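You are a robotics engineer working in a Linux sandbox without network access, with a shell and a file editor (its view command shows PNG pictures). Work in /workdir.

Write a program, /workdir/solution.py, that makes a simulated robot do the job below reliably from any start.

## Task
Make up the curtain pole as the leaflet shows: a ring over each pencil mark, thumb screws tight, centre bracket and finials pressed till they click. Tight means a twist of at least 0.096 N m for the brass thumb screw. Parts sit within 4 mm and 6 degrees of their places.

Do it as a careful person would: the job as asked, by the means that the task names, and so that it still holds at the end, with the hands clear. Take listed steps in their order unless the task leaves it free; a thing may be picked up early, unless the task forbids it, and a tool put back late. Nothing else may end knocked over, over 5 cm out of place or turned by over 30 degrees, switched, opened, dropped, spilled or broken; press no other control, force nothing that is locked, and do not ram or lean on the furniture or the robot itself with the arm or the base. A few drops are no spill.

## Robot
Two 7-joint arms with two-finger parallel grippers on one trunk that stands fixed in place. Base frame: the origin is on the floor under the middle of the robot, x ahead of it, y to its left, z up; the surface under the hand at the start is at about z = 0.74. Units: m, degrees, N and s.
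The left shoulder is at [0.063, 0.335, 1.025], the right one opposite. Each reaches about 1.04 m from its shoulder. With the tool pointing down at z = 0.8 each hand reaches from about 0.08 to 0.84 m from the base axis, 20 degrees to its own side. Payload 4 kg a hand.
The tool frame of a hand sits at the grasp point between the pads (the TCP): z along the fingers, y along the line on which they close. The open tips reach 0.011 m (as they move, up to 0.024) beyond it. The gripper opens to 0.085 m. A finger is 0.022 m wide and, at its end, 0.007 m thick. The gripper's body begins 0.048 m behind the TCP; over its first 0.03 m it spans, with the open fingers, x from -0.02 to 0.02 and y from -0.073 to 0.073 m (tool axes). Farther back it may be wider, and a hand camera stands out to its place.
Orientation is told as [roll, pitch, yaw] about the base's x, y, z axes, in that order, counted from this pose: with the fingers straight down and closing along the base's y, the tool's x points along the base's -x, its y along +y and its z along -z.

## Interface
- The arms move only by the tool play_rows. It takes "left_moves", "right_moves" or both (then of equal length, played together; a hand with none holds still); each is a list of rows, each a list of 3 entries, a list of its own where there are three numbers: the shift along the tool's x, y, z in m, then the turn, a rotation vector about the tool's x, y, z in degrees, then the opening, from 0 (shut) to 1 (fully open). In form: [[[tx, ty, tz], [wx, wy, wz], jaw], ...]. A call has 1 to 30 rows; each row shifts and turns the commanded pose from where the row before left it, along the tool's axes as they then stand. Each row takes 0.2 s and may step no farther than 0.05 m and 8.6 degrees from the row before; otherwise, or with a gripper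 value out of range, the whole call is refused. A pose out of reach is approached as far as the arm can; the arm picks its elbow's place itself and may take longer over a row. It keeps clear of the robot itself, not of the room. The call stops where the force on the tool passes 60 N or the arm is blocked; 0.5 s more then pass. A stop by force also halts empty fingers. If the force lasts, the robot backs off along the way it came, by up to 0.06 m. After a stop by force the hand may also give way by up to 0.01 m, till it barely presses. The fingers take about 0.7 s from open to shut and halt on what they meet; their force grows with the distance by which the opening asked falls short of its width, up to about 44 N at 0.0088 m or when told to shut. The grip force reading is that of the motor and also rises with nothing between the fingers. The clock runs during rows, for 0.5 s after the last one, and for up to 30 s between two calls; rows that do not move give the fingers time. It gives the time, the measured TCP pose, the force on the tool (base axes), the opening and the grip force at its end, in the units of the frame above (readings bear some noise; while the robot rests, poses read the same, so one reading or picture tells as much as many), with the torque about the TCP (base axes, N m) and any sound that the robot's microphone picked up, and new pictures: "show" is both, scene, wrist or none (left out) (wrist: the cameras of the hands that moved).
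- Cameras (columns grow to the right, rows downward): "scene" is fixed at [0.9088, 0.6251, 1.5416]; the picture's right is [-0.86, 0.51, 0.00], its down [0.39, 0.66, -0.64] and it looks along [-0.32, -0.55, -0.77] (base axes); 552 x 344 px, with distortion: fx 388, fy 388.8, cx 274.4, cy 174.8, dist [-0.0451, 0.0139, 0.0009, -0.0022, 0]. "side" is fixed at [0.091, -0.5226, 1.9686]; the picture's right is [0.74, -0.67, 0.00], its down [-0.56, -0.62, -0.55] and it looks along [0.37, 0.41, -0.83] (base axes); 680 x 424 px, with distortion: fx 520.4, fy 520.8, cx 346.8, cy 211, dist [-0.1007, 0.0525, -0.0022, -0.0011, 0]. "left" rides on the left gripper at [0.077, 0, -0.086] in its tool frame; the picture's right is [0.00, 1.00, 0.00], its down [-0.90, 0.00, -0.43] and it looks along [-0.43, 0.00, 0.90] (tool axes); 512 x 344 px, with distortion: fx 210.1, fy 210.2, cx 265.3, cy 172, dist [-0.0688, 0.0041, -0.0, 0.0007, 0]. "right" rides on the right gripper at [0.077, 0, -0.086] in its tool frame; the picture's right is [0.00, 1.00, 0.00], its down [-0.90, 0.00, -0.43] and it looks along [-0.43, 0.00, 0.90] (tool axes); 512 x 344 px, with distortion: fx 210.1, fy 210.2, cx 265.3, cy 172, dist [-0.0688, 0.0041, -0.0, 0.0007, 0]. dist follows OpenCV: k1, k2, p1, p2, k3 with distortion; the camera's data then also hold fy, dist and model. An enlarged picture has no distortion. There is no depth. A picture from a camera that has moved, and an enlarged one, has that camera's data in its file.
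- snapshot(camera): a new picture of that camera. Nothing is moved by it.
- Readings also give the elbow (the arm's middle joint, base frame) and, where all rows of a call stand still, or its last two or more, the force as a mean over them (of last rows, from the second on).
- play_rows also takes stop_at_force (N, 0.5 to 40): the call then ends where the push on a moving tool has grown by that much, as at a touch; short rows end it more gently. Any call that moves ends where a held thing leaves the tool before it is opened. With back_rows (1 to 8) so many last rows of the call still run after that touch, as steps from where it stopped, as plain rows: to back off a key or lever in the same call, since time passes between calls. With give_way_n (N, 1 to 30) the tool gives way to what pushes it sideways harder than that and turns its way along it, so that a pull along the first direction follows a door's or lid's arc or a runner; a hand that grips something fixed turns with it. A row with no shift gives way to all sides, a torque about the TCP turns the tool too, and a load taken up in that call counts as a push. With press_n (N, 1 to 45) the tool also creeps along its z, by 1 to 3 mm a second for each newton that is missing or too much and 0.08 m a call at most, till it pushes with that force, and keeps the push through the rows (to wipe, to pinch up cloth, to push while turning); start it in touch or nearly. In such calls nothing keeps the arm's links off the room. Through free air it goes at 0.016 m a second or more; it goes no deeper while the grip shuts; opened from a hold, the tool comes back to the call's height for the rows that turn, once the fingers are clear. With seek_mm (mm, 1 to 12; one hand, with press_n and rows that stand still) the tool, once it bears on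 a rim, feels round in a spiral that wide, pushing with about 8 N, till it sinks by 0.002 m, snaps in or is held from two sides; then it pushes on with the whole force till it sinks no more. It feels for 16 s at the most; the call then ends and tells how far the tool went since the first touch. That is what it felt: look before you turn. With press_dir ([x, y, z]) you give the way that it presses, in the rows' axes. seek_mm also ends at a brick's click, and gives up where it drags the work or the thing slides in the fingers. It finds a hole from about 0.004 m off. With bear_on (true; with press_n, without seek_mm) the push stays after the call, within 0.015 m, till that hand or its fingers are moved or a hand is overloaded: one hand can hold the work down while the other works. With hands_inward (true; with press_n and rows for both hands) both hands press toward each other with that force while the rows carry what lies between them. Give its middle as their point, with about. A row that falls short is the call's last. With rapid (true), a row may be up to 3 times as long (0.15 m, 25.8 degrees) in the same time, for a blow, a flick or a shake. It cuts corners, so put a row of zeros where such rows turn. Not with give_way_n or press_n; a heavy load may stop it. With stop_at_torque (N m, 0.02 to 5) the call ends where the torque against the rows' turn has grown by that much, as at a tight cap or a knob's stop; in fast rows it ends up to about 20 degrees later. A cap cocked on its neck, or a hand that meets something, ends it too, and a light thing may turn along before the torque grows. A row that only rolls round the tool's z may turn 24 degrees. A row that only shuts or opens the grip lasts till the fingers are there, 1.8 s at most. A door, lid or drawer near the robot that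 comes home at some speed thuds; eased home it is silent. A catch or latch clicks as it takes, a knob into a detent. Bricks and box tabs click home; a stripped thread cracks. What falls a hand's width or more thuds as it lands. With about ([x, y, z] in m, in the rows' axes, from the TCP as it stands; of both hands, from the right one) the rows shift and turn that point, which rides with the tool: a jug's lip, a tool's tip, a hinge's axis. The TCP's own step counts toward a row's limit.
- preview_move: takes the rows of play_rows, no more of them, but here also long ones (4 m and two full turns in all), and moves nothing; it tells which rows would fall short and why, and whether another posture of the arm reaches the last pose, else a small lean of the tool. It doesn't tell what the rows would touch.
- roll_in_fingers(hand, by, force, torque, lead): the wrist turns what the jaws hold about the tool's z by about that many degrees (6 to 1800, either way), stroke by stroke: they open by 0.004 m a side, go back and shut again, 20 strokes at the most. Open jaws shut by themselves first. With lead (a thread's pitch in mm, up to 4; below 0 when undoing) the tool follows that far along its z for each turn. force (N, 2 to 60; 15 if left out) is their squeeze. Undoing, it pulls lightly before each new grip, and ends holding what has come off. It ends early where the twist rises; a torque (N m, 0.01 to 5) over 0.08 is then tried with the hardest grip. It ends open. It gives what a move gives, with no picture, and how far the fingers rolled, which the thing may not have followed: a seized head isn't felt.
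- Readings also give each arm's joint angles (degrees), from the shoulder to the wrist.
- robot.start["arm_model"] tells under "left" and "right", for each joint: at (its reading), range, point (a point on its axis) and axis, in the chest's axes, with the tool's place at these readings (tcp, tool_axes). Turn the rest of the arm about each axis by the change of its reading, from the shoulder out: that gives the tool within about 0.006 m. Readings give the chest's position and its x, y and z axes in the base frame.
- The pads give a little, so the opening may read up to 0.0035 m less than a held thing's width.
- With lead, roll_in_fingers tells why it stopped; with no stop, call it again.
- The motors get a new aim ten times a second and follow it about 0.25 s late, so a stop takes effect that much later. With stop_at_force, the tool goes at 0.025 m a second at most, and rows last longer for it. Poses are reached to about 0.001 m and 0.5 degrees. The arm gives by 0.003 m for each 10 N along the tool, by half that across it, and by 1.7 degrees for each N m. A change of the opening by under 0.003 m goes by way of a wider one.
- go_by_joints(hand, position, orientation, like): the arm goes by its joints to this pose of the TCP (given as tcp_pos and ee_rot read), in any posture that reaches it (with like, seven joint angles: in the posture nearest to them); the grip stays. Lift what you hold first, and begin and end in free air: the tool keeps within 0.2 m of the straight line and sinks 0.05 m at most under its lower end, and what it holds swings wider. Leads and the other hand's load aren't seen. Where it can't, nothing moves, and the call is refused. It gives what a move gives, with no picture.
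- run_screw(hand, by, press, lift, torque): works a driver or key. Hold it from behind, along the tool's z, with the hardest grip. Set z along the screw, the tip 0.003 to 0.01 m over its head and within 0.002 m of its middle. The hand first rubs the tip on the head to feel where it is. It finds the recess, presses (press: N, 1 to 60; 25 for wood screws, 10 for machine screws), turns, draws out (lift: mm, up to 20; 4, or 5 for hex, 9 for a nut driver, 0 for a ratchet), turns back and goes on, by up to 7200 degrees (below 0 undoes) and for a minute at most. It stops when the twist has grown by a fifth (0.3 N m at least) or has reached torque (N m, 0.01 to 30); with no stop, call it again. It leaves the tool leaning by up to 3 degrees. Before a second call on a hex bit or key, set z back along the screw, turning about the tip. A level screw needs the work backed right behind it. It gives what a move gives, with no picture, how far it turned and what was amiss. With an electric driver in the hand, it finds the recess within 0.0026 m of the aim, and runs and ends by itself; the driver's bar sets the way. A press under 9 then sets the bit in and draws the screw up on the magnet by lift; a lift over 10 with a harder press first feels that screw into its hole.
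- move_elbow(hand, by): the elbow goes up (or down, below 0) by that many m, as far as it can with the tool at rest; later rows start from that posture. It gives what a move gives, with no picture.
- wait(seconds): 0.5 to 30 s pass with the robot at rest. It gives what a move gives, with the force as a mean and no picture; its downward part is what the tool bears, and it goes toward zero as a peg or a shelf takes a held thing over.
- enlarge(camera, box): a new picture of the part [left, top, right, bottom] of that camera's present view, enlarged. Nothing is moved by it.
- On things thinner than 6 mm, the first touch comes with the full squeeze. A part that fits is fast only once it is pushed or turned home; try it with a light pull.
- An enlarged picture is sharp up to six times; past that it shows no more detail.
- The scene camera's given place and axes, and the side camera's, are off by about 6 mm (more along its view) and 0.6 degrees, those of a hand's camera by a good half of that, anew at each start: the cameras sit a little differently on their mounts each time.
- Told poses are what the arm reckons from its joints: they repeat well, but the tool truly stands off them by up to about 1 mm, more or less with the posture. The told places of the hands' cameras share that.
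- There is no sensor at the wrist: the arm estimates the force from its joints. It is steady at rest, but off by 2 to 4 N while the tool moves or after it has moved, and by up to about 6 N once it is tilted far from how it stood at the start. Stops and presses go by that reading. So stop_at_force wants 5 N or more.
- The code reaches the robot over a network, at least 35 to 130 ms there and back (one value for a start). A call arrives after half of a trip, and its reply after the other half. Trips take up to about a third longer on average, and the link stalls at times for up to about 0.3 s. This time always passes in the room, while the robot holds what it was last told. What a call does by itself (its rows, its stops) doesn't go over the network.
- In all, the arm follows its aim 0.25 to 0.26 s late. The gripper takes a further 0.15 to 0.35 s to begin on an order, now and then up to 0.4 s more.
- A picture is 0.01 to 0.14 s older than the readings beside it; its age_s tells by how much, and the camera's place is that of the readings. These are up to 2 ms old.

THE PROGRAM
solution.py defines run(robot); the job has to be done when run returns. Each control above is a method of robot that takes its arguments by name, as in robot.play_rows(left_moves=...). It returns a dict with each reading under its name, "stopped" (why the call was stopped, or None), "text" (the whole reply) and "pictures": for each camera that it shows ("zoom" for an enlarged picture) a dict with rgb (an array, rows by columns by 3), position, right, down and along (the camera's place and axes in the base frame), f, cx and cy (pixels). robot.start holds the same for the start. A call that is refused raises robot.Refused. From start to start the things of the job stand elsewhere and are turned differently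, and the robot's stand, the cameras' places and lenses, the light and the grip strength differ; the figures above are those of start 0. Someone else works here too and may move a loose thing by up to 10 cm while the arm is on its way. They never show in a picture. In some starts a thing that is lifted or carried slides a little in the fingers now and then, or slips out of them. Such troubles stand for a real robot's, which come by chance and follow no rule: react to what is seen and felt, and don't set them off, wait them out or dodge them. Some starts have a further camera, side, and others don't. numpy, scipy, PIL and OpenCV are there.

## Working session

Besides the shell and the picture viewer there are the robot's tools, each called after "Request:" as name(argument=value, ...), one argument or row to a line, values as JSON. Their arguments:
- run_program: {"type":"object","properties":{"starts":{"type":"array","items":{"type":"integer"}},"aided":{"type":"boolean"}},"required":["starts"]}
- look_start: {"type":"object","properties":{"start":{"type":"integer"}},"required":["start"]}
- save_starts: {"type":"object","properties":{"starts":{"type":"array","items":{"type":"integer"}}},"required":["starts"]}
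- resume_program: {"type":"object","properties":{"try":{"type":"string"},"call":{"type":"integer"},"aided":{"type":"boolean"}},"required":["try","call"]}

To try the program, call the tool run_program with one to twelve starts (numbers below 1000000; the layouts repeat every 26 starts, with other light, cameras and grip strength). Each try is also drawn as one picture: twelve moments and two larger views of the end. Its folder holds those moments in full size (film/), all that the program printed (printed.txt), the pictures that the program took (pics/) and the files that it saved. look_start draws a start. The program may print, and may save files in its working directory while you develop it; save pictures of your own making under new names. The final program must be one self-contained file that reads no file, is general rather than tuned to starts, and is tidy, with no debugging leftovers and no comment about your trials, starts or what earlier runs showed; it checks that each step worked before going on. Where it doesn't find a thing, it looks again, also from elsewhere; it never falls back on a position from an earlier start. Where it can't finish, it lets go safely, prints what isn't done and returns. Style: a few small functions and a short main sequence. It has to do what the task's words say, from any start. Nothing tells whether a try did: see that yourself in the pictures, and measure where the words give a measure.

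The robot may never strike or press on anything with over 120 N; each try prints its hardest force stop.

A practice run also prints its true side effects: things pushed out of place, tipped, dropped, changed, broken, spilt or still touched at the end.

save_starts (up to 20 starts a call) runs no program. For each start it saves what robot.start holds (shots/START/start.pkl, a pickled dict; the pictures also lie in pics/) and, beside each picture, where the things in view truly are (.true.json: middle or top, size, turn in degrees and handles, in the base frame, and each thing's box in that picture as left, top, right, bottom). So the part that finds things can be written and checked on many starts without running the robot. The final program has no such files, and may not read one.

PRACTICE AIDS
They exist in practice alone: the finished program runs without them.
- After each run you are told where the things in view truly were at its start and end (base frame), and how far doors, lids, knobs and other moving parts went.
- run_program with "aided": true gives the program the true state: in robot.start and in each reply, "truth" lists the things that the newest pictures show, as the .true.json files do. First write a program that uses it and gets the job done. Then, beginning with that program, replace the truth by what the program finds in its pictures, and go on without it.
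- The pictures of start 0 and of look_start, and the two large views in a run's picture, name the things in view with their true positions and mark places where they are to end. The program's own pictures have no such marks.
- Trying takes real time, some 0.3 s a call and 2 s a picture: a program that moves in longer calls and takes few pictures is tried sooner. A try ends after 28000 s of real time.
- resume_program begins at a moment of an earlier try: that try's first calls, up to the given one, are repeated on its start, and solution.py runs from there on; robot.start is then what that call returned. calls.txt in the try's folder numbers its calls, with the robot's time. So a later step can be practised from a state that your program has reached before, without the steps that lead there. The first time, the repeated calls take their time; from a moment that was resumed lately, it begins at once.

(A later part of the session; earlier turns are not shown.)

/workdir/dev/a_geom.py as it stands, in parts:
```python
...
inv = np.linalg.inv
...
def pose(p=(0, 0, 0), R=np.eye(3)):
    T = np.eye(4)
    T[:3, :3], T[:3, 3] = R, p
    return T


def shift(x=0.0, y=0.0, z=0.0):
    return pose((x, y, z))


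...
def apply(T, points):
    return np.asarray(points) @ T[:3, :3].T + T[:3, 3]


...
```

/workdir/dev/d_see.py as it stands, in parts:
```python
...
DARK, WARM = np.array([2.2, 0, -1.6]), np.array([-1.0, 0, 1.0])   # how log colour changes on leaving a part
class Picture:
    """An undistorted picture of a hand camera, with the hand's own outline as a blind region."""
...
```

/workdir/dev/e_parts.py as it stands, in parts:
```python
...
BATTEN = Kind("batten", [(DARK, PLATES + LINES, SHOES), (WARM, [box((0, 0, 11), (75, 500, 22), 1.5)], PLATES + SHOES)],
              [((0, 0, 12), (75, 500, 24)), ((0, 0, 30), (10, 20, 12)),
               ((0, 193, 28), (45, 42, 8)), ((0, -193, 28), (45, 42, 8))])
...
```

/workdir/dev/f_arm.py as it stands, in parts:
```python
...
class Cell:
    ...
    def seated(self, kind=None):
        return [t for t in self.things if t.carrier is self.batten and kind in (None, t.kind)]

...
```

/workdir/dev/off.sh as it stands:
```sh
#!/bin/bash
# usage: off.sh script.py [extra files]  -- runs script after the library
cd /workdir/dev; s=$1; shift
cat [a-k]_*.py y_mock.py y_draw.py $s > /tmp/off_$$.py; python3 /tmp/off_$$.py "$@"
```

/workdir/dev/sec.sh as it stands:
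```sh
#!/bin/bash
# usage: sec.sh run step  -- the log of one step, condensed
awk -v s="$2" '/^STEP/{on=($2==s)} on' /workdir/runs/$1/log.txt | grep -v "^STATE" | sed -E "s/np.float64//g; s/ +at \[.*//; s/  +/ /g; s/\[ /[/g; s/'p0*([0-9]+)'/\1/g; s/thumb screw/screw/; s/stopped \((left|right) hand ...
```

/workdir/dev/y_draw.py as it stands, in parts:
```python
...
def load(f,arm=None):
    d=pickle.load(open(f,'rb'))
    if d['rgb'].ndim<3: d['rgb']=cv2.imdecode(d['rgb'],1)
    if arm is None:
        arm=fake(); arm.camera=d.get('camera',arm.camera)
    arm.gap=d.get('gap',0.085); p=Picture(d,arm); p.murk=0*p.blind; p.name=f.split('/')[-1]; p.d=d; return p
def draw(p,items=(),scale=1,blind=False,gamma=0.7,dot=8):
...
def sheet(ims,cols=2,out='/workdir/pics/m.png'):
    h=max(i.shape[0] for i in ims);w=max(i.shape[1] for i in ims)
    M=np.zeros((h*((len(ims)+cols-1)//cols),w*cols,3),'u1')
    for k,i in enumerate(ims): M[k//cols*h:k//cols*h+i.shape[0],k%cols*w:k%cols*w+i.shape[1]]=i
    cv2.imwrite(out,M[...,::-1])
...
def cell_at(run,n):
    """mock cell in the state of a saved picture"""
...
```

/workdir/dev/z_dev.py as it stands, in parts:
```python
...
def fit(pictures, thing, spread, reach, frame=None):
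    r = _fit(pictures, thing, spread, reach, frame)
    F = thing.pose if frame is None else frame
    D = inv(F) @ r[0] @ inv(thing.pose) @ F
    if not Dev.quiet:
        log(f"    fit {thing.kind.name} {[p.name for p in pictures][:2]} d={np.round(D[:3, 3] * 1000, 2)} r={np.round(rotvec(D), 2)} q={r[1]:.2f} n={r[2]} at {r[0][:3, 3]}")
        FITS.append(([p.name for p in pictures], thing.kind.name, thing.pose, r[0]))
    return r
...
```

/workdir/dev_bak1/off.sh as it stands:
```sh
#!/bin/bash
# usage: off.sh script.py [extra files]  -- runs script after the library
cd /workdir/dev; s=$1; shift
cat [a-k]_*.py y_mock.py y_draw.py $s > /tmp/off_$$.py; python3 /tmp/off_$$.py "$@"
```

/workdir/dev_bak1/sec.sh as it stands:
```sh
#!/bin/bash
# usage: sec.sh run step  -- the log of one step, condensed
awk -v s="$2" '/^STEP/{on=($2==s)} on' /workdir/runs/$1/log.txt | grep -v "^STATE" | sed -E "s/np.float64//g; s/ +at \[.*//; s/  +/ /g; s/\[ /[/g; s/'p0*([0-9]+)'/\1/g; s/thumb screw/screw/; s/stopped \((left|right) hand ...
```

View /workdir/pics/m2.png

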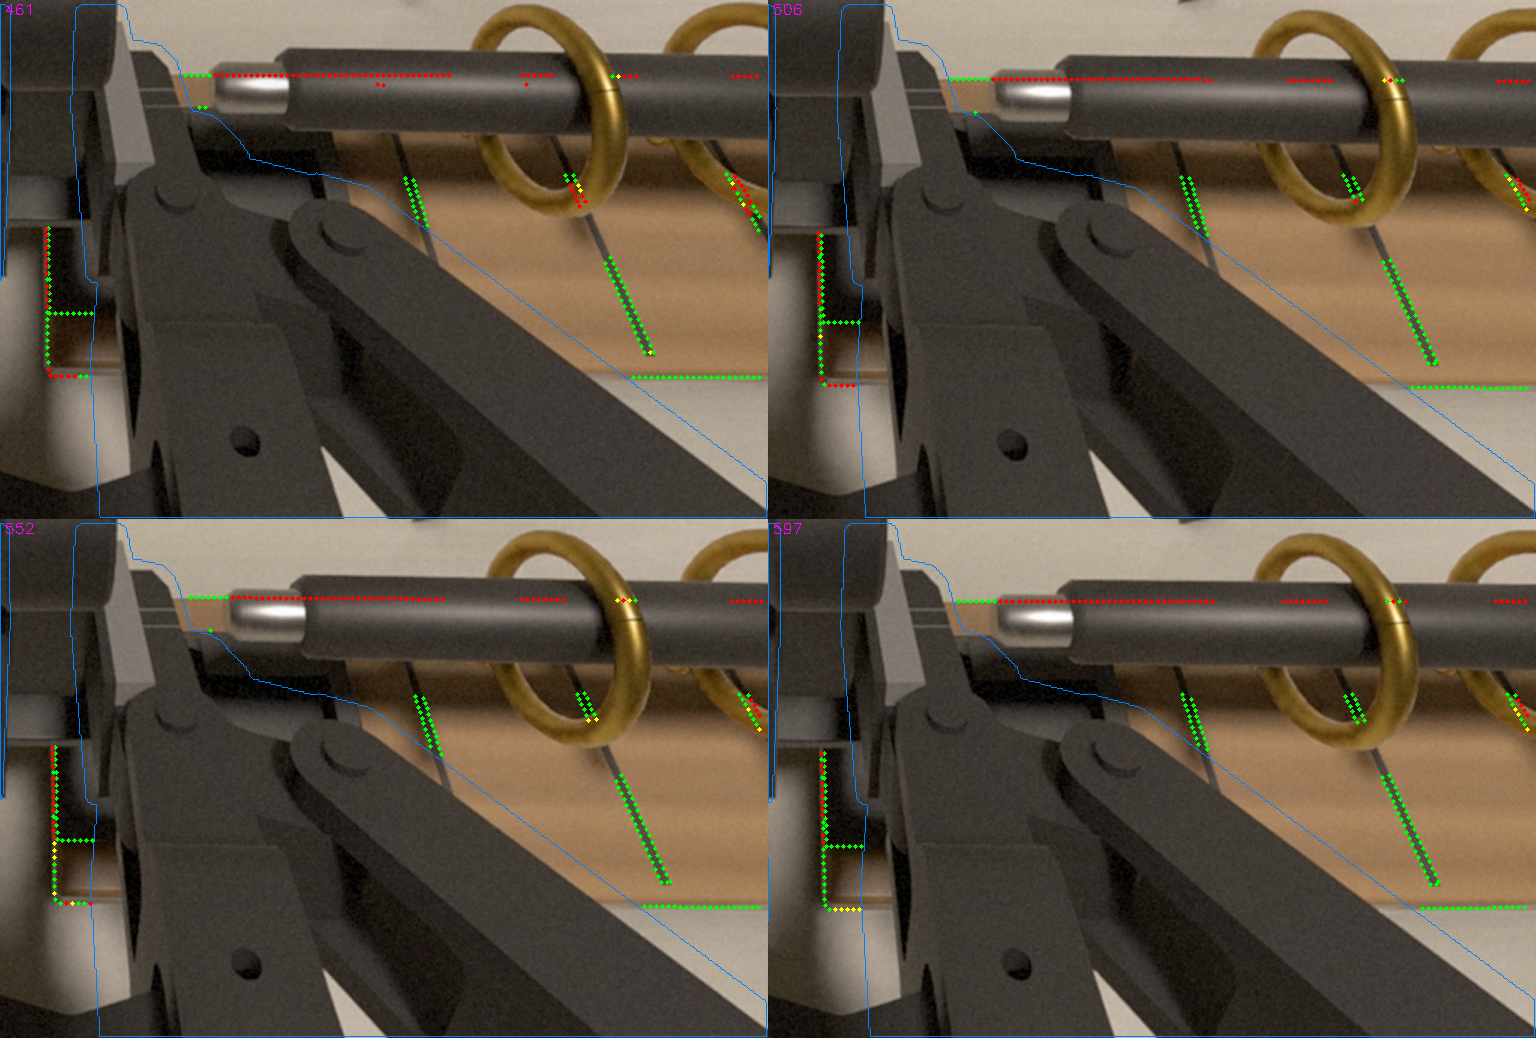

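```bash
cd /workdir/dev; cat > y_all.txt <<'EOF'
# usage: off.sh y_all.txt run n n ... : all believed things
run=sys.argv[1]; ims=[]
for n in sys.argv[2:]:
    c,a,p=cell_at(run,n); p=Picture(p.d,a); p.name=n; p.murk=0*p.blind
    ims.append(draw(p,[(t.kind.layers,t.pose) for t in c.things],scale=float(__import__('os').environ.get('S',1.5)),dot=14))
    if __import__('os').environ.get('V'):
        for t in c.seated(): print(t.kind.name,np.round(t.local[:3,3]*1000,1),np.round(t.local[:3,1],3))
sheet(ims,int(__import__('os').environ.get('C',2)),'/workdir/pics/m2.png')
EOF
V=1 ./off.sh y_all.txt 031_start160 461 | head -30; ./sec.sh 031_start160 3 | cut -c1-170 | tail -32; grep CAL ../runs/031_start160/log.txt;  ./off.sh y_all.txt 031_start160 461 444
```

```text
half pole [ 0.   2.  90.7] [ 0.     0.999 -0.04 ]
centre bracket [-0.  0. 24.] [ 0.  1. -0.]
half pole [-0.  -2.  90.7] [-0.    -0.999 -0.04 ]
ring [ -0.  152.   76.4] [ 0.  1. -0.]
ring [ -0.  -64.   79.9] [ 0.  1. -0.]
ring [  -0.  -108.    78.2] [ 0.  1. -0.]
ring [   0.  -152.    76.4] [ 0.  1. -0.]
ring [ -0.  108.   78.2] [ 0.  1. -0.]
ring [-0.  64.  79.9] [ 0.  1. -0.]
thumb screw [ -0.  -20.  103.9] [ 0.  1. -0.]
thumb screw [ -0.   20.  103.9] [ 0.  1. -0.]
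 screw 0.76 [0.614 0.485 0.751]
 fit screw [141, 139] d=[0.35 1.02 0. ] r=[-0. 0. -0.] q=0.68 n=28
 fit screw [141, 139] d=[0.12 -1. -0. ] r=[-0. 0. 0.13] q=0.55 n=33
 fit screw [141, 139] d=[0.11 -1.06 -0. ] r=[0. 0. 0.05] q=0.83 n=30
 fit screw [141, 139] d=[0.01 0.69 0. ] r=[0. -0. 0.02] q=0.96 n=28
 fit screw [141, 139] d=[-0.92 0.28 0. ] r=[-0. 0. 0.17] q=0.76 n=29
 fit screw [141, 139] d=[-0.7 -1.9 0. ] r=[-0. 0. 0.01] q=0.59 n=29
 screw 0.74 [0.707 0.533 0.751]
 fit screw [141, 139] d=[0.01 0.69 0. ] r=[0. -0. 0.02] q=0.96 n=28
 fit screw [141, 139] d=[-0.92 0.28 0. ] r=[-0. 0. 0.17] q=0.76 n=29
 fit screw [141, 139] d=[-0.7 -1.9 0. ] r=[-0. 0. 0.01] q=0.59 n=29
 #151 300.5 go r0 [0.6002 -0.3795 1.04] [0.1 22.3 -179.9] F [-0.5 -1.0 0.0] g 0.0 31.3 [-25, 20, -25, 90, 10, 50, -2] 
 #152 303.5 go l0 [0.6001 0.1112 1.0301] [0.1 24.9 -180.0] F [0.6 -0.2 -1.8] g 0.0236 0.1 [28, 23, 1, 85, 14, 50, -35] 
 #154 305.6 go l0 [0.6002 0.0315 1.03] [0.1 24.9 -180.0] F [-0.3 0.0 -1.6] g 0.0236 0.0 [37, 29, 1, 76, 16, 55, -43] 
 fit half pole [153, 155] d=[-0.29 -0.1 0.02] r=[0.01 -0. 0.03] q=0.80 n=438
 spigot [(0.012774854586930225), (0.03467067082722982)]
 #156 310.1 go l0 [0.6 0.3997 1.0301] [0.2 25.0 -179.9] F [0.6 0.4 -0.6] g 0.0236 0.0 [-10, 17, -1, 95, -6, 44, 13] 
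 #158 311.7 go l0 [0.6001 0.3244 1.0301] [0.1 25.1 -179.8] F [-0.7 0.4 -0.8] g 0.0236 0.0 [0, 16, 0, 96, 0, 43, -1] 
 fit screw [157, 159] d=[1.05 -0.45 0.01] r=[-0. 0. -0.01] q=0.91 n=112
 fit screw [157, 159] d=[0.62 -0.12 0.01] r=[-0. 0. -0.13] q=0.71 n=108
 fit screw [157, 159] d=[0.79 0.91 0. ] r=[-0. 0. -0.85] q=0.33 n=129
 #160 313.4 go l0 [0.6004 0.4 1.0298] [0.3 25.0 -179.9] F [-1.9 -0.4 -0.6] g 0.0236 0.0 [-11, 17, -1, 95, -6, 44, 13] 
 #162 314.6 go l0 [0.6003 0.3724 1.0302] [0.1 25.1 -179.9] F [-0.5 0.5 -0.8] g 0.0236 0.2 [-6, 17, 0, 95, -4, 43, 8] 
 fit screw [161, 163] d=[0.23 -0.35 0. ] r=[-0. 0. -0.02] q=0.96 n=112
 fit screw [161, 163] d=[1.92 -0.3 -0. ] r=[0. -0. -0.4] q=0.48 n=126
 fit screw [161, 163] d=[-0.2 -0.17 0.01] r=[-0. 0. -0.] q=0.79 n=110
 #164 318.9 go l0 [0.5974 0.3793 0.8903] [-25.8 17.4 176.5] F [-0.6 -1.4 -0.5] g 0.0236 0.1 [-6, 36, -24, 101, 60, 50, -55] 
 #165 323.0 go l0 [0.71 0.1589 0.8894] [-0.3 55.0 -177.9] F [0.0 -0.4 -2.3] g 0.0236 0.0 [-7, 55, -51, 107, 127, 59, -121] 
 fit batten [166] d=[0.24 -2.95 0.05] r=[-0. 0. 0.12] q=0.99 n=279
 fit half pole [167] d=[0.86 1.12 0.3 ] r=[0.31 0.01 -0.23] q=1.00 n=146
 PLACE half pole True [0.9 1.1 0.3] 0.4
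 TRUE batten [0.797, 0.05, 0.758] 92.0 [('f pole', [-0.2, 110.1, 88.0], 85.0, 92), ('racket', [-0.0, 0.0, 65.0], 0.0, 0)] True
CAL 0.9943790149892934 7Traceback (most recent call last):
  File "/tmp/off_6468.py", line 1991, in <module>
    c,a,p=cell_at(run,n); p=Picture(p.d,a); p.name=n; p.murk=0*p.blind
          ~~~~~~~^^^^^^^
  File "/tmp/off_6468.py", line 1979, in cell_at
    p=load(f'/workdir/runs/{run}/p{int(n):04d}.pkl'); d=p.d; c=mock_cell(int(re.findall(r'start(\d+)',run)[0])%26)
  File "/tmp/off_6468.py", line 1956, in load
    d=pickle.load(open(f,'rb'))
                  ~~~~^^^^^^^^
FileNotFoundError: [Errno 2] No such file or directory: '/workdir/runs/031_start160/p0444.pkl'
```

View /workdir/pics/m2.png

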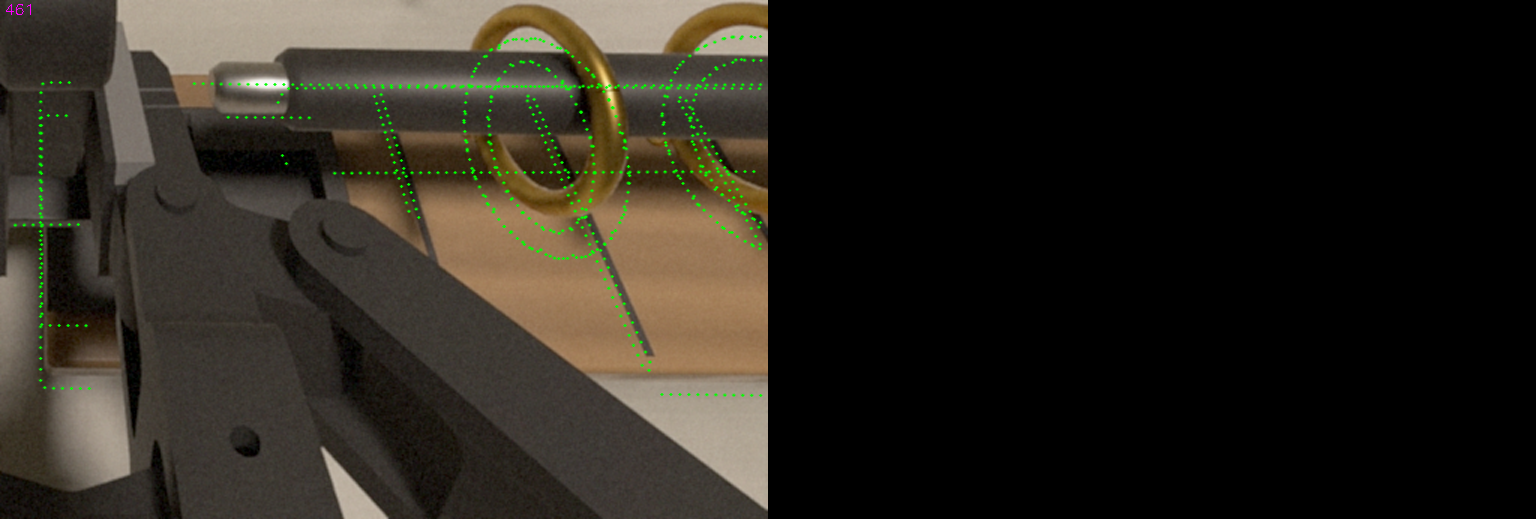

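```bash
cd /workdir/dev; grep -h "TROUBLE" ../runs/031_start1{57,67,68}/log.txt | cut -c1-230; grep -h "PLAN end" ../runs/031_start1{57,67,68}/log.txt; ./sec.sh 031_start157 15 | grep -v "fit \(ring\|screw\|half\|pole\|end\)" | cut -c1-190 | head -70
```

```text
TROUBLE left half pole the right hand fell short ['fit_pole:1656', '__exit__:148', 'held_down:1538']
TROUBLE right half pole the left hand fell short ['fit_pole:1656', '__exit__:148', 'held_down:1538']
TROUBLE left finial the right hand fell short ['fit_finial:1872', '__exit__:148', 'held_down:1538']
TROUBLE left finial the right hand fell short ['fit_finial:1882', 'confirm:1595', 'press:1880', 'push_inward:1561', '__exit__:148', 'held_down:1538']
TROUBLE left finial the right hand fell short ['fit_finial:1882', 'confirm:1595', 'press:1880', 'push_inward:1561', '__exit__:148', 'held_down:1538']
TROUBLE left finial the finial is not in its place ['fit_finial:1882', 'confirm:1594']
TROUBLE left half pole the right hand fell short ['fit_pole:1656', '__exit__:148', 'held_down:1538']
TROUBLE right half pole the left hand fell short ['fit_pole:1656', '__exit__:148', 'held_down:1538']
TROUBLE left end bracket the end bracket does not go into its shoe ['fit_end_bracket:1857']
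TROUBLE left end bracket the end bracket is not where it was ['fit_end_bracket:1854', 'fetch:1425', 'carry:1358', 'grasp:1331', 'close_on:1316']
TROUBLE left end bracket the end bracket does not go into its shoe ['fit_end_bracket:1857']
TROUBLE left end bracket the end bracket does not go into its shoe ['fit_end_bracket:1857']
TROUBLE left half pole the right hand fell short ['fit_pole:1656', '__exit__:148', 'held_down:1538']
TROUBLE right half pole the left hand fell short ['fit_pole:1656', '__exit__:148', 'held_down:1538']
TROUBLE right end bracket stopped (right hand): the held thing left the tool; the commanded pose is now the measured one ['fit_end_bracket:1854', 'fetch:1425', 'carry:1361', 'travel:788', '<genexpr>:788']
TROUBLE right end bracket the batten is not where it was ['fit_end_bracket:1854', 'fetch:1429', 'check_batten:942']
TROUBLE left finial the right hand fell short ['fit_finial:1872', '__exit__:148', 'held_down:1538']
TROUBLE right finial the left hand fell short ['fit_finial:1872', '__exit__:148', 'held_down:1538']
TROUBLE right finial the left hand fell short ['fit_finial:1882', 'confirm:1595', 'press:1880', 'push_inward:1561', '__exit__:148', 'held_down:1538']
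TROUBLE right finial the left hand fell short ['fit_finial:1884', 'press:1880', 'push_inward:1561', '__exit__:148', 'held_down:1538']
TROUBLE right finial the left hand fell short ['fit_finial:1884', 'press:1880', 'push_inward:1561', '__exit__:148', 'held_down:1538']
  PLAN end bracket left grip 9 4.6 direct
  PLAN end bracket right grip 2 10.0 direct
  PLAN end bracket left grip 8 3.8 direct
  PLAN end bracket left grip 8 3.8 direct
  PLAN end bracket left grip 8 3.8 direct
  PLAN end bracket left grip 7 3.9 direct
  PLAN end bracket left grip 9 4.2 direct
  PLAN end bracket right grip 3 25.1 RELAY
  PLAN end bracket right grip 1 3.9 direct
  PLAN end bracket right grip 0 4.8 direct
  PLAN end bracket right grip 1 3.9 direct
STEP 15 left finial
 PLAN finial left grip 0 0.1 direct
 #554 951.8 go r0 [0.6001 -0.379 1.0407] [0.3 22.1 -180.0] F [-1.9 0.8 -3.6] g 0.0223 0.0 [-44, 28, -58, 89, 32, 55, -20] 
 #555 957.1 go l0 [0.5231 -0.2805 0.8399] [0.0 -35.0 -15.1] F [1.2 3.7 2.4] g 0.0295 0.1 [53, 61, -23, 59, 61, 51, 98] 
 #556 958.6 pl l1 [0.5235 -0.2802 0.8398] [0.0 -34.9 -15.0] F [1.03 2.74 2.74] g 0.0508 0.1 
 fit finial [557] d=[-2.39 -1.45 -0.13] r=[0. -0. 0.39] q=1.00 n=138
 #558 960.0 pl l1 [0.5236 -0.2802 0.8398] [0.0 -34.9 -15.0] F [0.42 3.39 2.37] g 0.0468 0.0 
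 #559 961.6 pl l4 [0.5602 -0.2925 0.7824] [-0.1 -35.0 -15.0] F [1.4 4.2 3.0] g 0.0468 0.0 
 fit finial [560] d=[-1.49 0.06 -0.06] r=[0. -0. -1.5] q=0.74 n=185
 #561 962.6 pl l1 [0.5587 -0.2921 0.7816] [0.0 -34.9 -15.5] F [2.0 2.6 2.8] g 0.0468 0.0 
 #562 964.4 pl l1 [0.5588 -0.292 0.7819] [0.0 -34.9 -15.4] F [1.0 2.94 2.74] g 0.0329 24.9 
 fit finial [563] d=[0.46 -0.99 -0.04] r=[-0. -0. 0.38] q=0.68 n=145
 #564 966.0 pl l4 [0.5591 -0.2926 0.8422] [0.0 -34.9 -15.4] F [2.3 3.5 -0.5] g 0.0329 25.0 
 #565 967.5 go l0 [0.5393 -0.2927 0.9901] [-0.1 -34.7 -15.1] F [0.2 3.0 0.7] g 0.0329 24.5 [55, 56, -22, 40, 48, 67, 119] 
 #566 970.0 go l0 [0.6497 -0.105 0.9082] [-20.8 6.7 29.4] F [0.5 1.4 1.8] g 0.0329 25.2 [18, 59, -35, 47, 16, 63, 110] 
 #567 972.7 go l0 [0.7508 0.0995 0.9898] [-25.0 52.2 70.8] F [2.5 1.6 1.6] g 0.0329 24.4 [-18, 62, -46, 54, -18, 59, 102] 
 #568 974.0 go l0 [0.7711 0.0988 0.8748] [-25.2 52.5 70.5] F [1.2 2.1 2.5] g 0.0329 25.1 [-16, 73, -43, 51, -19, 54, 112] 
 fit finial [569] d=[0.29 0.33 2.11] r=[-0.11 -0.77 0.07] q=0.92 n=129
 fit finial [569] d=[0.38 0.39 2.43] r=[-0.33 -3.2 0.22] q=0.96 n=127
 fit batten [570] d=[-1.12 -0.59 0.03] r=[-0. -0. 0.25] q=0.99 n=133
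 #571 976.0 pl r1 [0.6004 -0.3795 1.0405] [0.1 21.9 180.0] F [-1.15 0.78 -1.88] g 0.0 17.8 
 #572 979.4 go r0 [0.7447 -0.4184 0.8522] [-0.3 20.2 -148.8] F [-2.8 1.4 -1.5] g 0.0 18.1 [-29, 57, -36, 64, 20, 51, 32] 
 #573 981.4 pl r3 [0.7611 -0.4084 0.7961] [-0.1 19.8 -148.8] F [-1.7 2.7 -1.9] g 0.0 18.2 
 #574 983.6 pl r8 {'press_n': 25, 'bear_on': True} [0.7634 -0.4088 0.7896] [0.5 20.2 -148.6] F [-8.08 1.46 16.18] g 0.0 14.6 
 #575 984.7 pl l2 [0.7677 0.1013 0.837] [-25.5 53.4 70.2] F [2.5 4.2 3.1] g 0.0329 25.0 
 fit finial [576] d=[-0.34 -0.05 0.23] r=[0.04 -0.28 -0.03] q=0.89 n=131
 fit finial [576] d=[-0.29 -0.05 0.22] r=[0.08 -0.83 -0.04] q=0.88 n=129
 fit batten [577] d=[0.03 -0.38 0.03] r=[-0. -0. 0.03] q=0.98 n=127
 #578 986.7 pl l1 [0.7683 0.0991 0.8356] [-25.0 53.2 71.0] F [2.0 2.8 2.7] g 0.0329 24.8 
 #579 987.5 pl l1 [0.7682 0.1003 0.8359] [-25.0 53.2 71.0] F [0.9 2.6 3.3] g 0.0329 24.3 
 #580 989.2 pl l5 {'stop_at_force': 8} [0.7689 0.0792 0.8375] [-25.0 53.2 70.9] F [0.1 6.0 5.2] g 0.0329 25.5 {'heard': 'snap'}
 fit batten [581] d=[0.12 0.25 0.09] r=[-0. 0. 0.09] q=0.84 n=153
 fit finial [582] d=[0.28 -0.1 -0.22] r=[0.1 0.16 -0.06] q=0.86 n=129
 fit finial [582] d=[0.19 -0.07 -0.18] r=[0.3 0.75 -0.18] q=0.85 n=130
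 SHORT [-0.3675 2.0171 -1.276 ]
 #583 991.9 pl l8 {'press_n': 1} [0.7682 0.0819 0.8374] [-25.5 53.6 70.4] F [2.28 1.83 4.89] g 0.0329 24.9 
 #584 993.1 pl l1 [0.7679 0.0828 0.8354] [-25.1 53.4 70.8] F [1.89 2.04 3.73] g 0.04 0.0 
 #585 994.5 pl l3 [0.7581 0.1332 0.8673] [-25.2 53.4 70.7] F [2.1 1.5 2.1] g 0.04 0.0 
 #586 995.9 pl r4 [0.7424 -0.4181 0.8311] [-0.3 19.8 -149.0] F [-2.7 -1.5 -2.8] g 0.0 17.4 
TROUBLE left finial the right hand fell short ['fit_finial:1872', '__exit__:148', 'held_down:1538']
ALLTRUE [('batten', [0.776, -0.169, 0.758], 91.0, 0), ('pole', [0.773, -0.056, 0.829], -179.0, 90), ('bracket', [0.78, -0.363, 0.803], 91.0, 0), ('pole', [0.778, -0.279, 0.829], 2.0, 90), ('
 #589 998.8 go r0 [0.5996 -0.3803 1.0399] [0.0 22.0 -179.8] F [-0.1 0.1 -2.5] g 0.0 18.0 [-27, 20, -28, 90, 10, 50, -2] 
 #590 1000.2 go l0 [0.7401 0.1331 0.9903] [-25.1 53.3 70.9] F [3.1 3.0 1.1] g 0.04 0.1 [-22, 61, -45, 56, -20, 60, 106] 
 #591 1005.6 go l0 [0.6457 0.0221 0.9325] [9.9 19.0 129.7] F [0.5 2.0 3.0] g 0.04 0.0 [9, 48, -23, 63, -1, 60, 29] 
 #592 1010.3 go l0 [0.6006 -0.0201 1.0301] [0.1 24.8 -179.9] F [1.6 2.9 2.7] g 0.04 0.1 [41, 33, 0, 68, 18, 60, -47] 
 #594 1012.0 go l0 [0.6002 0.1204 1.0306] [0.2 24.9 -179.9] F [1.6 1.8 2.4] g 0.04 0.0 [27, 23, 0, 86, 14, 50, -34] 
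 #596 1014.2 go l0 [0.5997 0.261 1.0299] [0.1 24.9 -179.9] F [0.6 1.5 2.0] g 0.04 0.1 [8, 17, -2, 95, 6, 44, -13] 
 #598 1016.5 go l0 [0.6003 0.4002 1.0307] [0.1 24.9 -179.9] F [0.3 0.7 1.5] g 0.04 0.2 [-10, 17, 0, 94, -6, 44, 13] 
 #600 1017.8 go l0 [0.6001 0.3797 1.0403] [-0.2 22.0 180.0] F [0.2 3.5 1.8] g 0.04 0.1 [-6, 18, 0, 90, -3, 50, 8] 
 #601 1020.9 go r0 [0.5997 -0.1008 1.0295] [-0.1 25.0 180.0] F [0.6 -0.1 -2.2] g 0.0 17.7 [16, 26, -20, 84, 28, 53, -46] 
 #603 1023.6 go r0 [0.6001 -0.2392 1.0302] [-0.2 25.0 180.0] F [-1.5 0.7 -1.8] g 0.0 17.6 [-5, 20, -24, 93, 20, 46, -27] 
 #605 1025.8 go r0 [0.6003 -0.3798 1.0302] [-0.1 24.7 -179.9] F [-0.7 1.6 -1.6] g 0.0 17.4 [-26, 19, -26, 94, 10, 44, -2] 
 #607 1028.2 go r0 [0.6005 -0.5199 1.0296] [0.2 25.0 -179.8] F [-0.4 1.5 -2.8] g 0.0 17.3 [-40, 24, -23, 87, 0, 47, 21] 
 fit batten [602, 604] d=[0.29 -0.24 -0.03] r=[0.01 0. -0.86] q=0.69 n=484
 batten 0.67 [0.776 -0.17 0.758]
 ring rack 0.87 [0.566 0.176 0.756]
 slots [0.06, -0.0, -0.01, 0.05, 0.03, 0.04]
 pole cradle 0.8 [0.647 -0.084 0.752]
 slots [0.04, 0.04]
 screw block 0.94 [0.671 0.278 0.749]
 fit finial [606, 608] d=[-1.15 0.11 -0. ] r=[0. 0. -0.1] q=1.00 n=52
 fit finial [606, 608] d=[-0.52 -1.48 0.01] r=[0. -0. 0.86] q=0.39 n=61
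 finial 0.81 [0.571 -0.41 0.765]
 fit finial [606, 608] d=[-1.15 0.11 -0. ] r=[0. 0. -0.1] q=1.00 n=52
 fit finial [606, 608] d=[-0.52 -1.48 0.01] r=[0. -0. 0.86] q=0.39 n=61
 #609 1036.4 go r0 [0.6001 -0.3791 1.0401] [0.1 22.1 -180.0] F [-1.8 -1.7 -2.1] g 0.0 17.8 [-25, 20, -25, 90, 9, 50, -2] 
 #610 1040.5 go l0 [0.6107 0.3343 0.9049] [-27.2 17.2 176.1] F [-0.1 3.6 1.5] g 0.04 0.1 [0, 37, -25, 95, 58, 58, -56] 
 #611 1044.6 go l0 [0.6895 0.056 0.8889] [-0.4 54.9 -178.9] F [1.9 5.1 2.2] g 0.04 0.1 [7, 56, -49, 100, 119, 64, -121] 
 fit batten [612] d=[2.9 1.79 -0.11] r=[0. -0. 0.02] q=0.77 n=328
 fit batten [612] d=[3. 1.74 -0.24] r=[0.01 -0. -0. ] q=0.77 n=326
```

```bash
cd /workdir/dev; ./sec.sh 031_start157 15 | grep -B4 -A1 "PLACE" | cut -c1-190; ./sec.sh 031_start168 16 | grep -B4 -A1 "PLACE" | cut -c1-190; grep ALLTRUE ../runs/031_start157/log.txt | tail -4 | sed 's/), (/\n/g' | grep "finial\|batten\|pole"
```

```text
 fit finial [613] d=[-0.54 1.87 -0.21] r=[-0.07 -0.11 -0. ] q=0.14 n=228
 fit finial [613] d=[0.12 -0.46 0.15] r=[0.05 0.06 0.01] q=0.13 n=156
 fit finial [613] d=[-0.22 1.55 0.12] r=[-0.03 0.01 0. ] q=0.12 n=216
 fit finial [613] d=[-0.4 1.74 -0.48] r=[-0.03 -0.06 0.01] q=0.32 n=115
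 PLACE finial True [-2.8 1.6 -5. ] 0.6
 #614 1052.2 go l0 [0.6 0.3801 1.0401] [-0.1 22.1 -179.9] F [1.4 2.4 1.0] g 0.04 0.1 [-37, 24, -44, 89, 22, 52, -12] 
--
 #651 1124.9 go l0 [0.6943 0.049 0.8887] [-0.4 54.8 -179.1] F [1.0 4.8 2.0] g 0.0 19.1 [14, 52, -38, 99, 116, 56, -124] 
 fit batten [652] d=[2.85 1.4 -0.08] r=[0. 0. 0.06] q=0.87 n=271
 fit finial [653] d=[-0.47 -0.13 -1.33] r=[-0.1 -0.35 0. ] q=0.63 n=229
 fit finial [653] d=[-1.62 -2.01 -1.73] r=[0.06 -0.6 -0.01] q=0.83 n=229
 PLACE finial True [-4.5 -0.1 -3. ] 0.5
 #654 1132.1 go l0 [0.5997 0.3797 1.0397] [-0.2 22.1 180.0] F [0.3 2.1 1.3] g 0.0 18.8 [-37, 23, -44, 90, 21, 52, -11] 
--
 fit finial [693] d=[-0.23 0.98 -0.47] r=[-0.01 -0.01 0. ] q=0.10 n=229
 fit finial [693] d=[0. 0.44 0.43] r=[0.03 0.03 0. ] q=0.14 n=169
 fit finial [693] d=[-0.07 0.13 0.05] r=[0.01 -0.02 0. ] q=0.08 n=210
 fit finial [693] d=[0.02 -1.35 -0.4 ] r=[0.02 0.01 0.01] q=0.23 n=128
 PLACE finial False [-4.5 -0.1 -3. ] 0.5
TROUBLE left finial the finial is not in its place ['fit_finial:1882', 'confirm:1594']
 screw block 0.94 [0.671 0.28 0.749]
 #753 1204.9 go r0 [0.7643 -0.3816 0.8895] [-0.4 55.1 -167.3] F [-1.6 -1.4 -0.3] g 0.0407 0.0 [5, 47, 28, 102, -122, 43, 129] 
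 fit batten [754] d=[0.71 -0.75 0.02] r=[0. 0. 0.24] q=0.92 n=328
 fit finial [755] d=[0.82 1. 2.75] r=[-0.06 0.05 -0.01] q=0.80 n=228
 PLACE finial True [-0.8 -2.7 -1. ] 0.1
 #756 1212.0 go r0 [0.6004 -0.3804 1.0402] [0.1 22.2 -179.7] F [-0.4 -0.4 -0.8] g 0.0407 0.0 [-6, 18, 2, 91, -4, 50, 10] 
--
 screw block 0.93 [0.671 0.281 0.749]
 #791 1279.1 go r0 [0.7619 -0.3731 0.8893] [0.0 54.8 -167.6] F [-3.0 -3.2 0.1] g 0.0 18.6 [6, 46, 29, 104, -124, 41, 130] 
 fit batten [792] d=[0.54 -0.47 0.02] r=[0. 0. 0.24] q=0.94 n=296
 fit finial [793] d=[-0.49 -0.08 -2.07] r=[-0.09 -0.02 -0.01] q=0.82 n=228
 PLACE finial True [-0.3 -0.7 -0.9] 0.2
 #794 1286.2 go r0 [0.6002 -0.3802 1.0406] [0.0 22.0 179.9] F [-1.0 -0.3 -0.8] g 0.0 18.1 [-5, 18, 2, 90, -4, 50, 9] 
--
 screw block 0.95 [0.671 0.281 0.749]
 #828 1351.0 go r0 [0.7613 -0.3636 0.8892] [-0.2 54.8 -168.1] F [-2.6 -0.5 -0.2] g 0.0 18.3 [6, 46, 26, 104, -126, 39, 132] 
 fit batten [829] d=[0.06 -0.06 -0.01] r=[0. 0. 0.13] q=0.95 n=295
 fit finial [830] d=[0.42 1.05 0.65] r=[-0.14 0.07 -0.01] q=0.81 n=229
 PLACE finial True [-0.4 -0.7 -1. ] 0.2
 #831 1358.2 go r0 [0.6 -0.3799 1.0405] [-0.1 21.8 180.0] F [-0.7 0.7 0.2] g 0.0 18.0 [-6, 18, 2, 90, -4, 50, 10] 
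ALLTRUE [('batten', [0.776, -0.169, 0.758], 91.0, 0
'pole', [0.773, -0.056, 0.829], -179.0, 90
'pole', [0.778, -0.279, 0.829], 2.0, 90
'finial', [0.77, 0.063, 0.829], -179.0, 90
'finial', [0.571, -0.41, 0.765], -113.0, 0)]
ALLTRUE [('batten', [0.78, -0.177, 0.758], 91.0, 0
'pole', [0.777, -0.067, 0.829], -179.0, 90
'pole', [0.783, -0.287, 0.829], 2.0, 90
'finial', [0.774, 0.053, 0.829], -179.0, 90
'finial', [0.571, -0.41, 0.765], -113.0, 0)]
ALLTRUE [('batten', [0.784, -0.185, 0.758], 91.0, 0
'pole', [0.782, -0.075, 0.829], -179.0, 90
'pole', [0.786, -0.295, 0.829], 2.0, 90
'finial', [0.779, 0.044, 0.829], -179.0, 90
'finial', [0.571, -0.41, 0.765], -113.0, 0)]
ALLTRUE [('batten', [0.784, -0.185, 0.758], 91.0, 0
'pole', [0.782, -0.075, 0.829], -179.0, 90
'pole', [0.786, -0.295, 0.829], 2.0, 90
'finial', [0.779, 0.044, 0.829], -179.0, 90
'finial', [0.571, -0.41, 0.765], -113.0, 0)]
```

```bash
cd /workdir/dev; ./sec.sh 031_start157 15 | grep  "\[61[23]\]" | cut -c1-190; ./off.sh y_match.txt 031_start157 finial 613 653 693; cp ../pics/m2.png ../pics/m1.png; ./off.sh y_all.txt 031_start157 612 613 692 693
```

```text
 fit batten [612] d=[2.9 1.79 -0.11] r=[0. -0. 0.02] q=0.77 n=328
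 fit batten [612] d=[3. 1.74 -0.24] r=[0.01 -0. -0. ] q=0.77 n=326
 fit batten [612] d=[2.92 -0.16 -0. ] r=[0. -0. -0.01] q=0.38 n=289
 fit batten [612] d=[2.79 -1.01 -0.02] r=[0. -0. 0.06] q=0.33 n=305
 fit batten [612] d=[2.93 -1.79 0.01] r=[0. -0. -0.01] q=0.37 n=313
 fit batten [612] d=[2.63 -0.62 -0. ] r=[0. -0. 0.14] q=0.32 n=284
 fit finial [613] d=[-0.04 0.53 0.33] r=[-0.03 -0.02 -0. ] q=0.20 n=230
 fit finial [613] d=[-2.84 5. 1.65] r=[0.4 0.46 0.02] q=0.65 n=226
 fit finial [613] d=[-0.54 1.87 -0.21] r=[-0.07 -0.11 -0. ] q=0.14 n=228
 fit finial [613] d=[0.12 -0.46 0.15] r=[0.05 0.06 0.01] q=0.13 n=156
 fit finial [613] d=[-0.22 1.55 0.12] r=[-0.03 0.01 0. ] q=0.12 n=216
 fit finial [613] d=[-0.4 1.74 -0.48] r=[-0.03 -0.06 0.01] q=0.32 n=115
613 0.24782608695652175 [0.7751 0.0359 0.8294] 1.1813901376471803
653 0.8646288209606987 [0.776  0.0277 0.8249] 1.0984952527045255
693 0.3103448275862069 [0.7742 0.0193 0.8291] 1.1332870440679486
```

View /workdir/pics/m2.png

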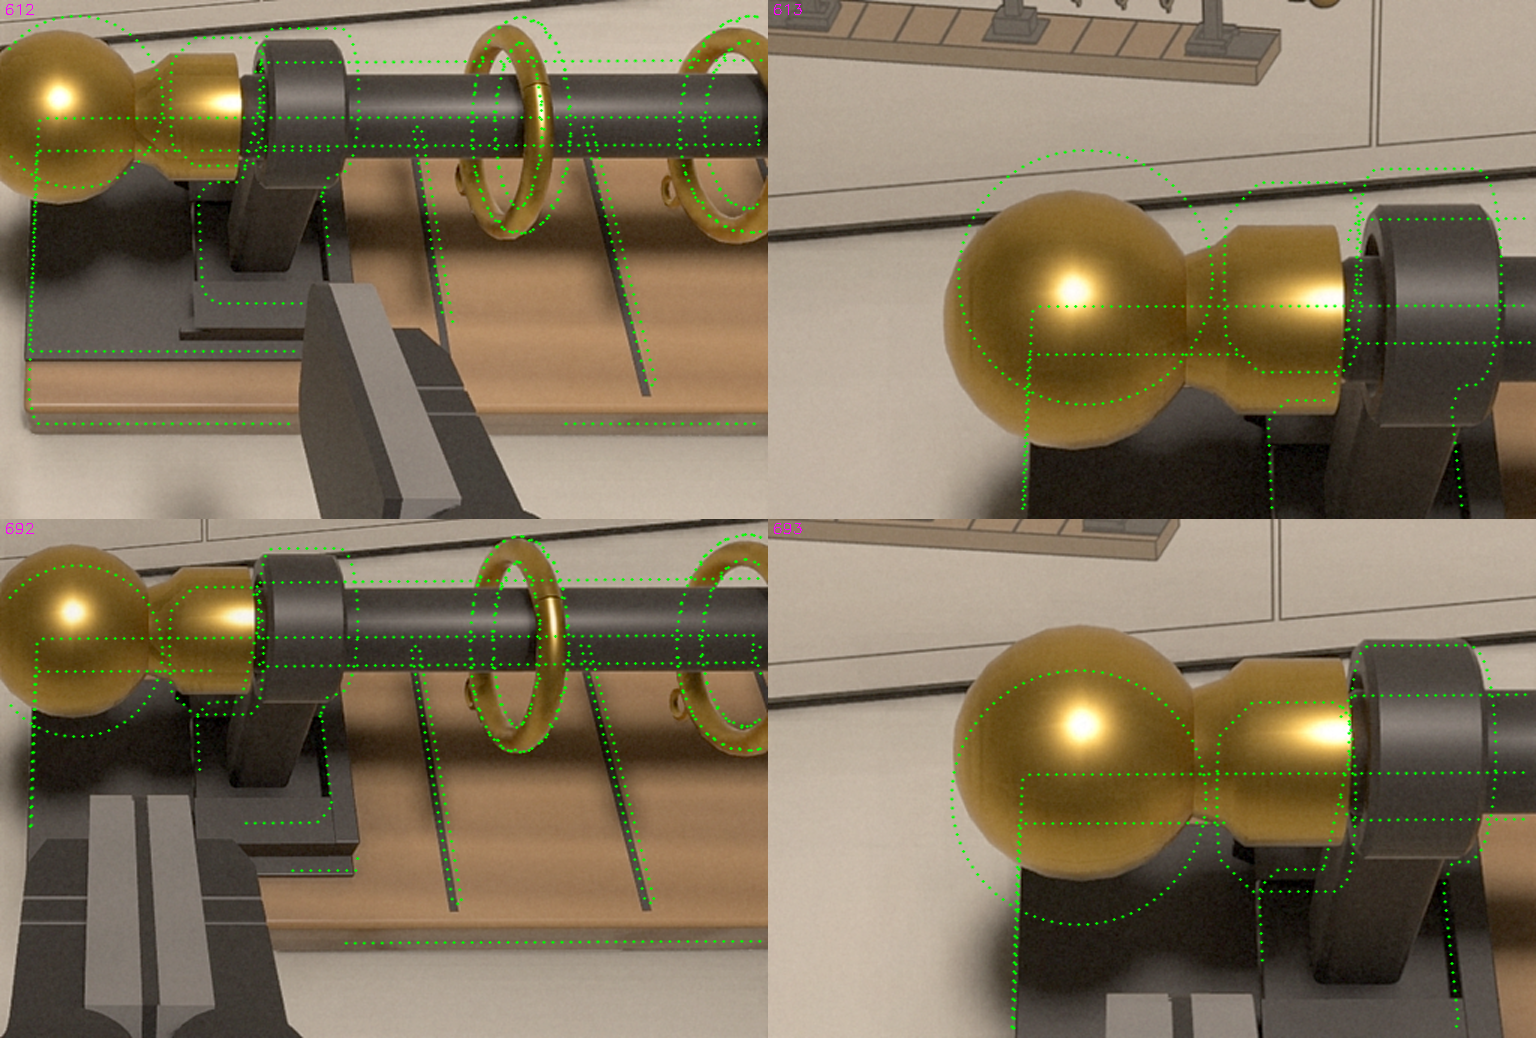

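```bash
cd /workdir/dev; ls ../runs | tail -30 | tr '\n' ' '; cat > y_bench.txt <<'EOF'
# batten fits from perturbed starts, for several wood cues
import os,glob,multiprocessing as mp
CUES={'warm':WARM,'m7':np.array([-0.7,0,1.0]),'m5':np.array([-0.5,0,1.0]),'m3':np.array([-0.3,0,1.0]),'b':np.array([0,0,1.0])}
def one(job):
    run,n,T1=job
    c,a,p=cell_at(run,n); p=Picture(p.d,a); b=c.batten
    y=apply(inv(T1),apply(inv(p.view),(0,0,0.15)))[1]; y=np.clip(y,-0.17,0.17); out={}
    for name,cue in CUES.items():
        BATTEN.layers[1]=(cue,)+BATTEN.layers[1][1:]; res=[]
        for dx,dy in ((0,0),(0.0025,0.001),(-0.0025,-0.001),(-0.005,0)):
            b.pose=T1@shift(dx,dy); T,q,k=fit([p],b,(3,3,0.3,0.03,0.03,0.6),0.004,b.pose@shift(y=y))
            res.append((*(inv(T1@shift(y=y))@T@shift(y=y))[:2,3]*1000,q,k))
        out[name]=np.array(res)
    return run,n,out
jobs=[]
for run in sys.argv[1:]:
    fits=pickle.load(open(f'/workdir/runs/{run}/fits.pkl','rb')); seen={}
    for ps,k,T0,T in fits:
        if k=='batten' and len(ps)==1: seen.setdefault(int(ps[0][1:]),T)
    jobs+=[(run,n,T) for n,T in list(seen.items())[::2]]
if __name__=='__main__':
    with mp.Pool(2) as pool: R=pool.map(one,jobs,4)
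    pickle.dump(R,open('/tmp/bench.pkl','wb'))
EOF
cat > /tmp/an.py <<'EOF'
import pickle,numpy as np
R=pickle.load(open('/tmp/bench.pkl','rb'))
for run in sorted({r[0] for r in R}):
  print(run)
  for name in R[0][2]:
    bad=[];qs=[];bias=[]
    for r,n,out in R:
        if r!=run: continue
        o=out[name]; best=o[o[:,2].argmax()]; qs.append(best[2]); bad.append((np.hypot(*(o[:3,:2]-best[:2]).T)>0.8).sum()); bias.append(best[0])
    print('  ',name,len(qs),'q mean %.3f min %.2f'%(np.mean(qs),np.min(qs)),'wrong',sum(bad),'x median %.2f'%np.median(bias),'big',np.sum(np.abs(bias)>1))
EOF
time OMP_NUM_THREADS=1 ./off.sh y_bench.txt 031_start157 031_start160 031_start167 031_start168; python3 /tmp/an.py
```

```text
015_start0 016_start0 017_start0 018_start0 019_start0 020_start0 021_start0 022_start0 023_start0 024_start0 025_start0 026_start0 027_start0 028_start104 028_start105 028_start107 028_start109 028_start112 028_start114 028_start117 028_start122 029_start130 029_start131 029_start134 029_start138 030_start131 031_start157 031_start160 031_start167 031_start168 031_start157
   warm 24 q mean 0.975 min 0.85 wrong 3 x median -0.00 big 1
   m7 24 q mean 0.979 min 0.82 wrong 3 x median 0.00 big 1
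   m5 24 q mean 0.980 min 0.82 wrong 3 x median 0.00 big 1
   m3 24 q mean 0.975 min 0.82 wrong 2 x median 0.00 big 1
   b 24 q mean 0.971 min 0.82 wrong 2 x median 0.01 big 1
031_start160
   warm 20 q mean 0.961 min 0.79 wrong 1 x median 0.00 big 0
   m7 20 q mean 0.968 min 0.85 wrong 0 x median 0.01 big 0
   m5 20 q mean 0.968 min 0.86 wrong 0 x median 0.02 big 0
   m3 20 q mean 0.960 min 0.82 wrong 0 x median 0.01 big 0
   b 20 q mean 0.950 min 0.79 wrong 1 x median 0.02 big 0
031_start167
   warm 29 q mean 0.960 min 0.66 wrong 4 x median -0.00 big 2
   m7 29 q mean 0.960 min 0.64 wrong 4 x median 0.00 big 2
   m5 29 q mean 0.962 min 0.78 wrong 4 x median 0.00 big 2
   m3 29 q mean 0.955 min 0.66 wrong 4 x median 0.00 big 2
   b 29 q mean 0.949 min 0.67 wrong 4 x median 0.00 big 2
031_start168
   warm 27 q mean 0.965 min 0.84 wrong 0 x median -0.00 big 0
   m7 27 q mean 0.960 min 0.76 wrong 1 x median 0.00 big 0
   m5 27 q mean 0.956 min 0.69 wrong 1 x median 0.00 big 1
   m3 27 q mean 0.954 min 0.68 wrong 1 x median 0.00 big 1
   b 27 q mean 0.953 min 0.68 wrong 3 x median 0.00 big 2
real	0m48.383s
user	1m32.032s
sys	0m0.230s
```

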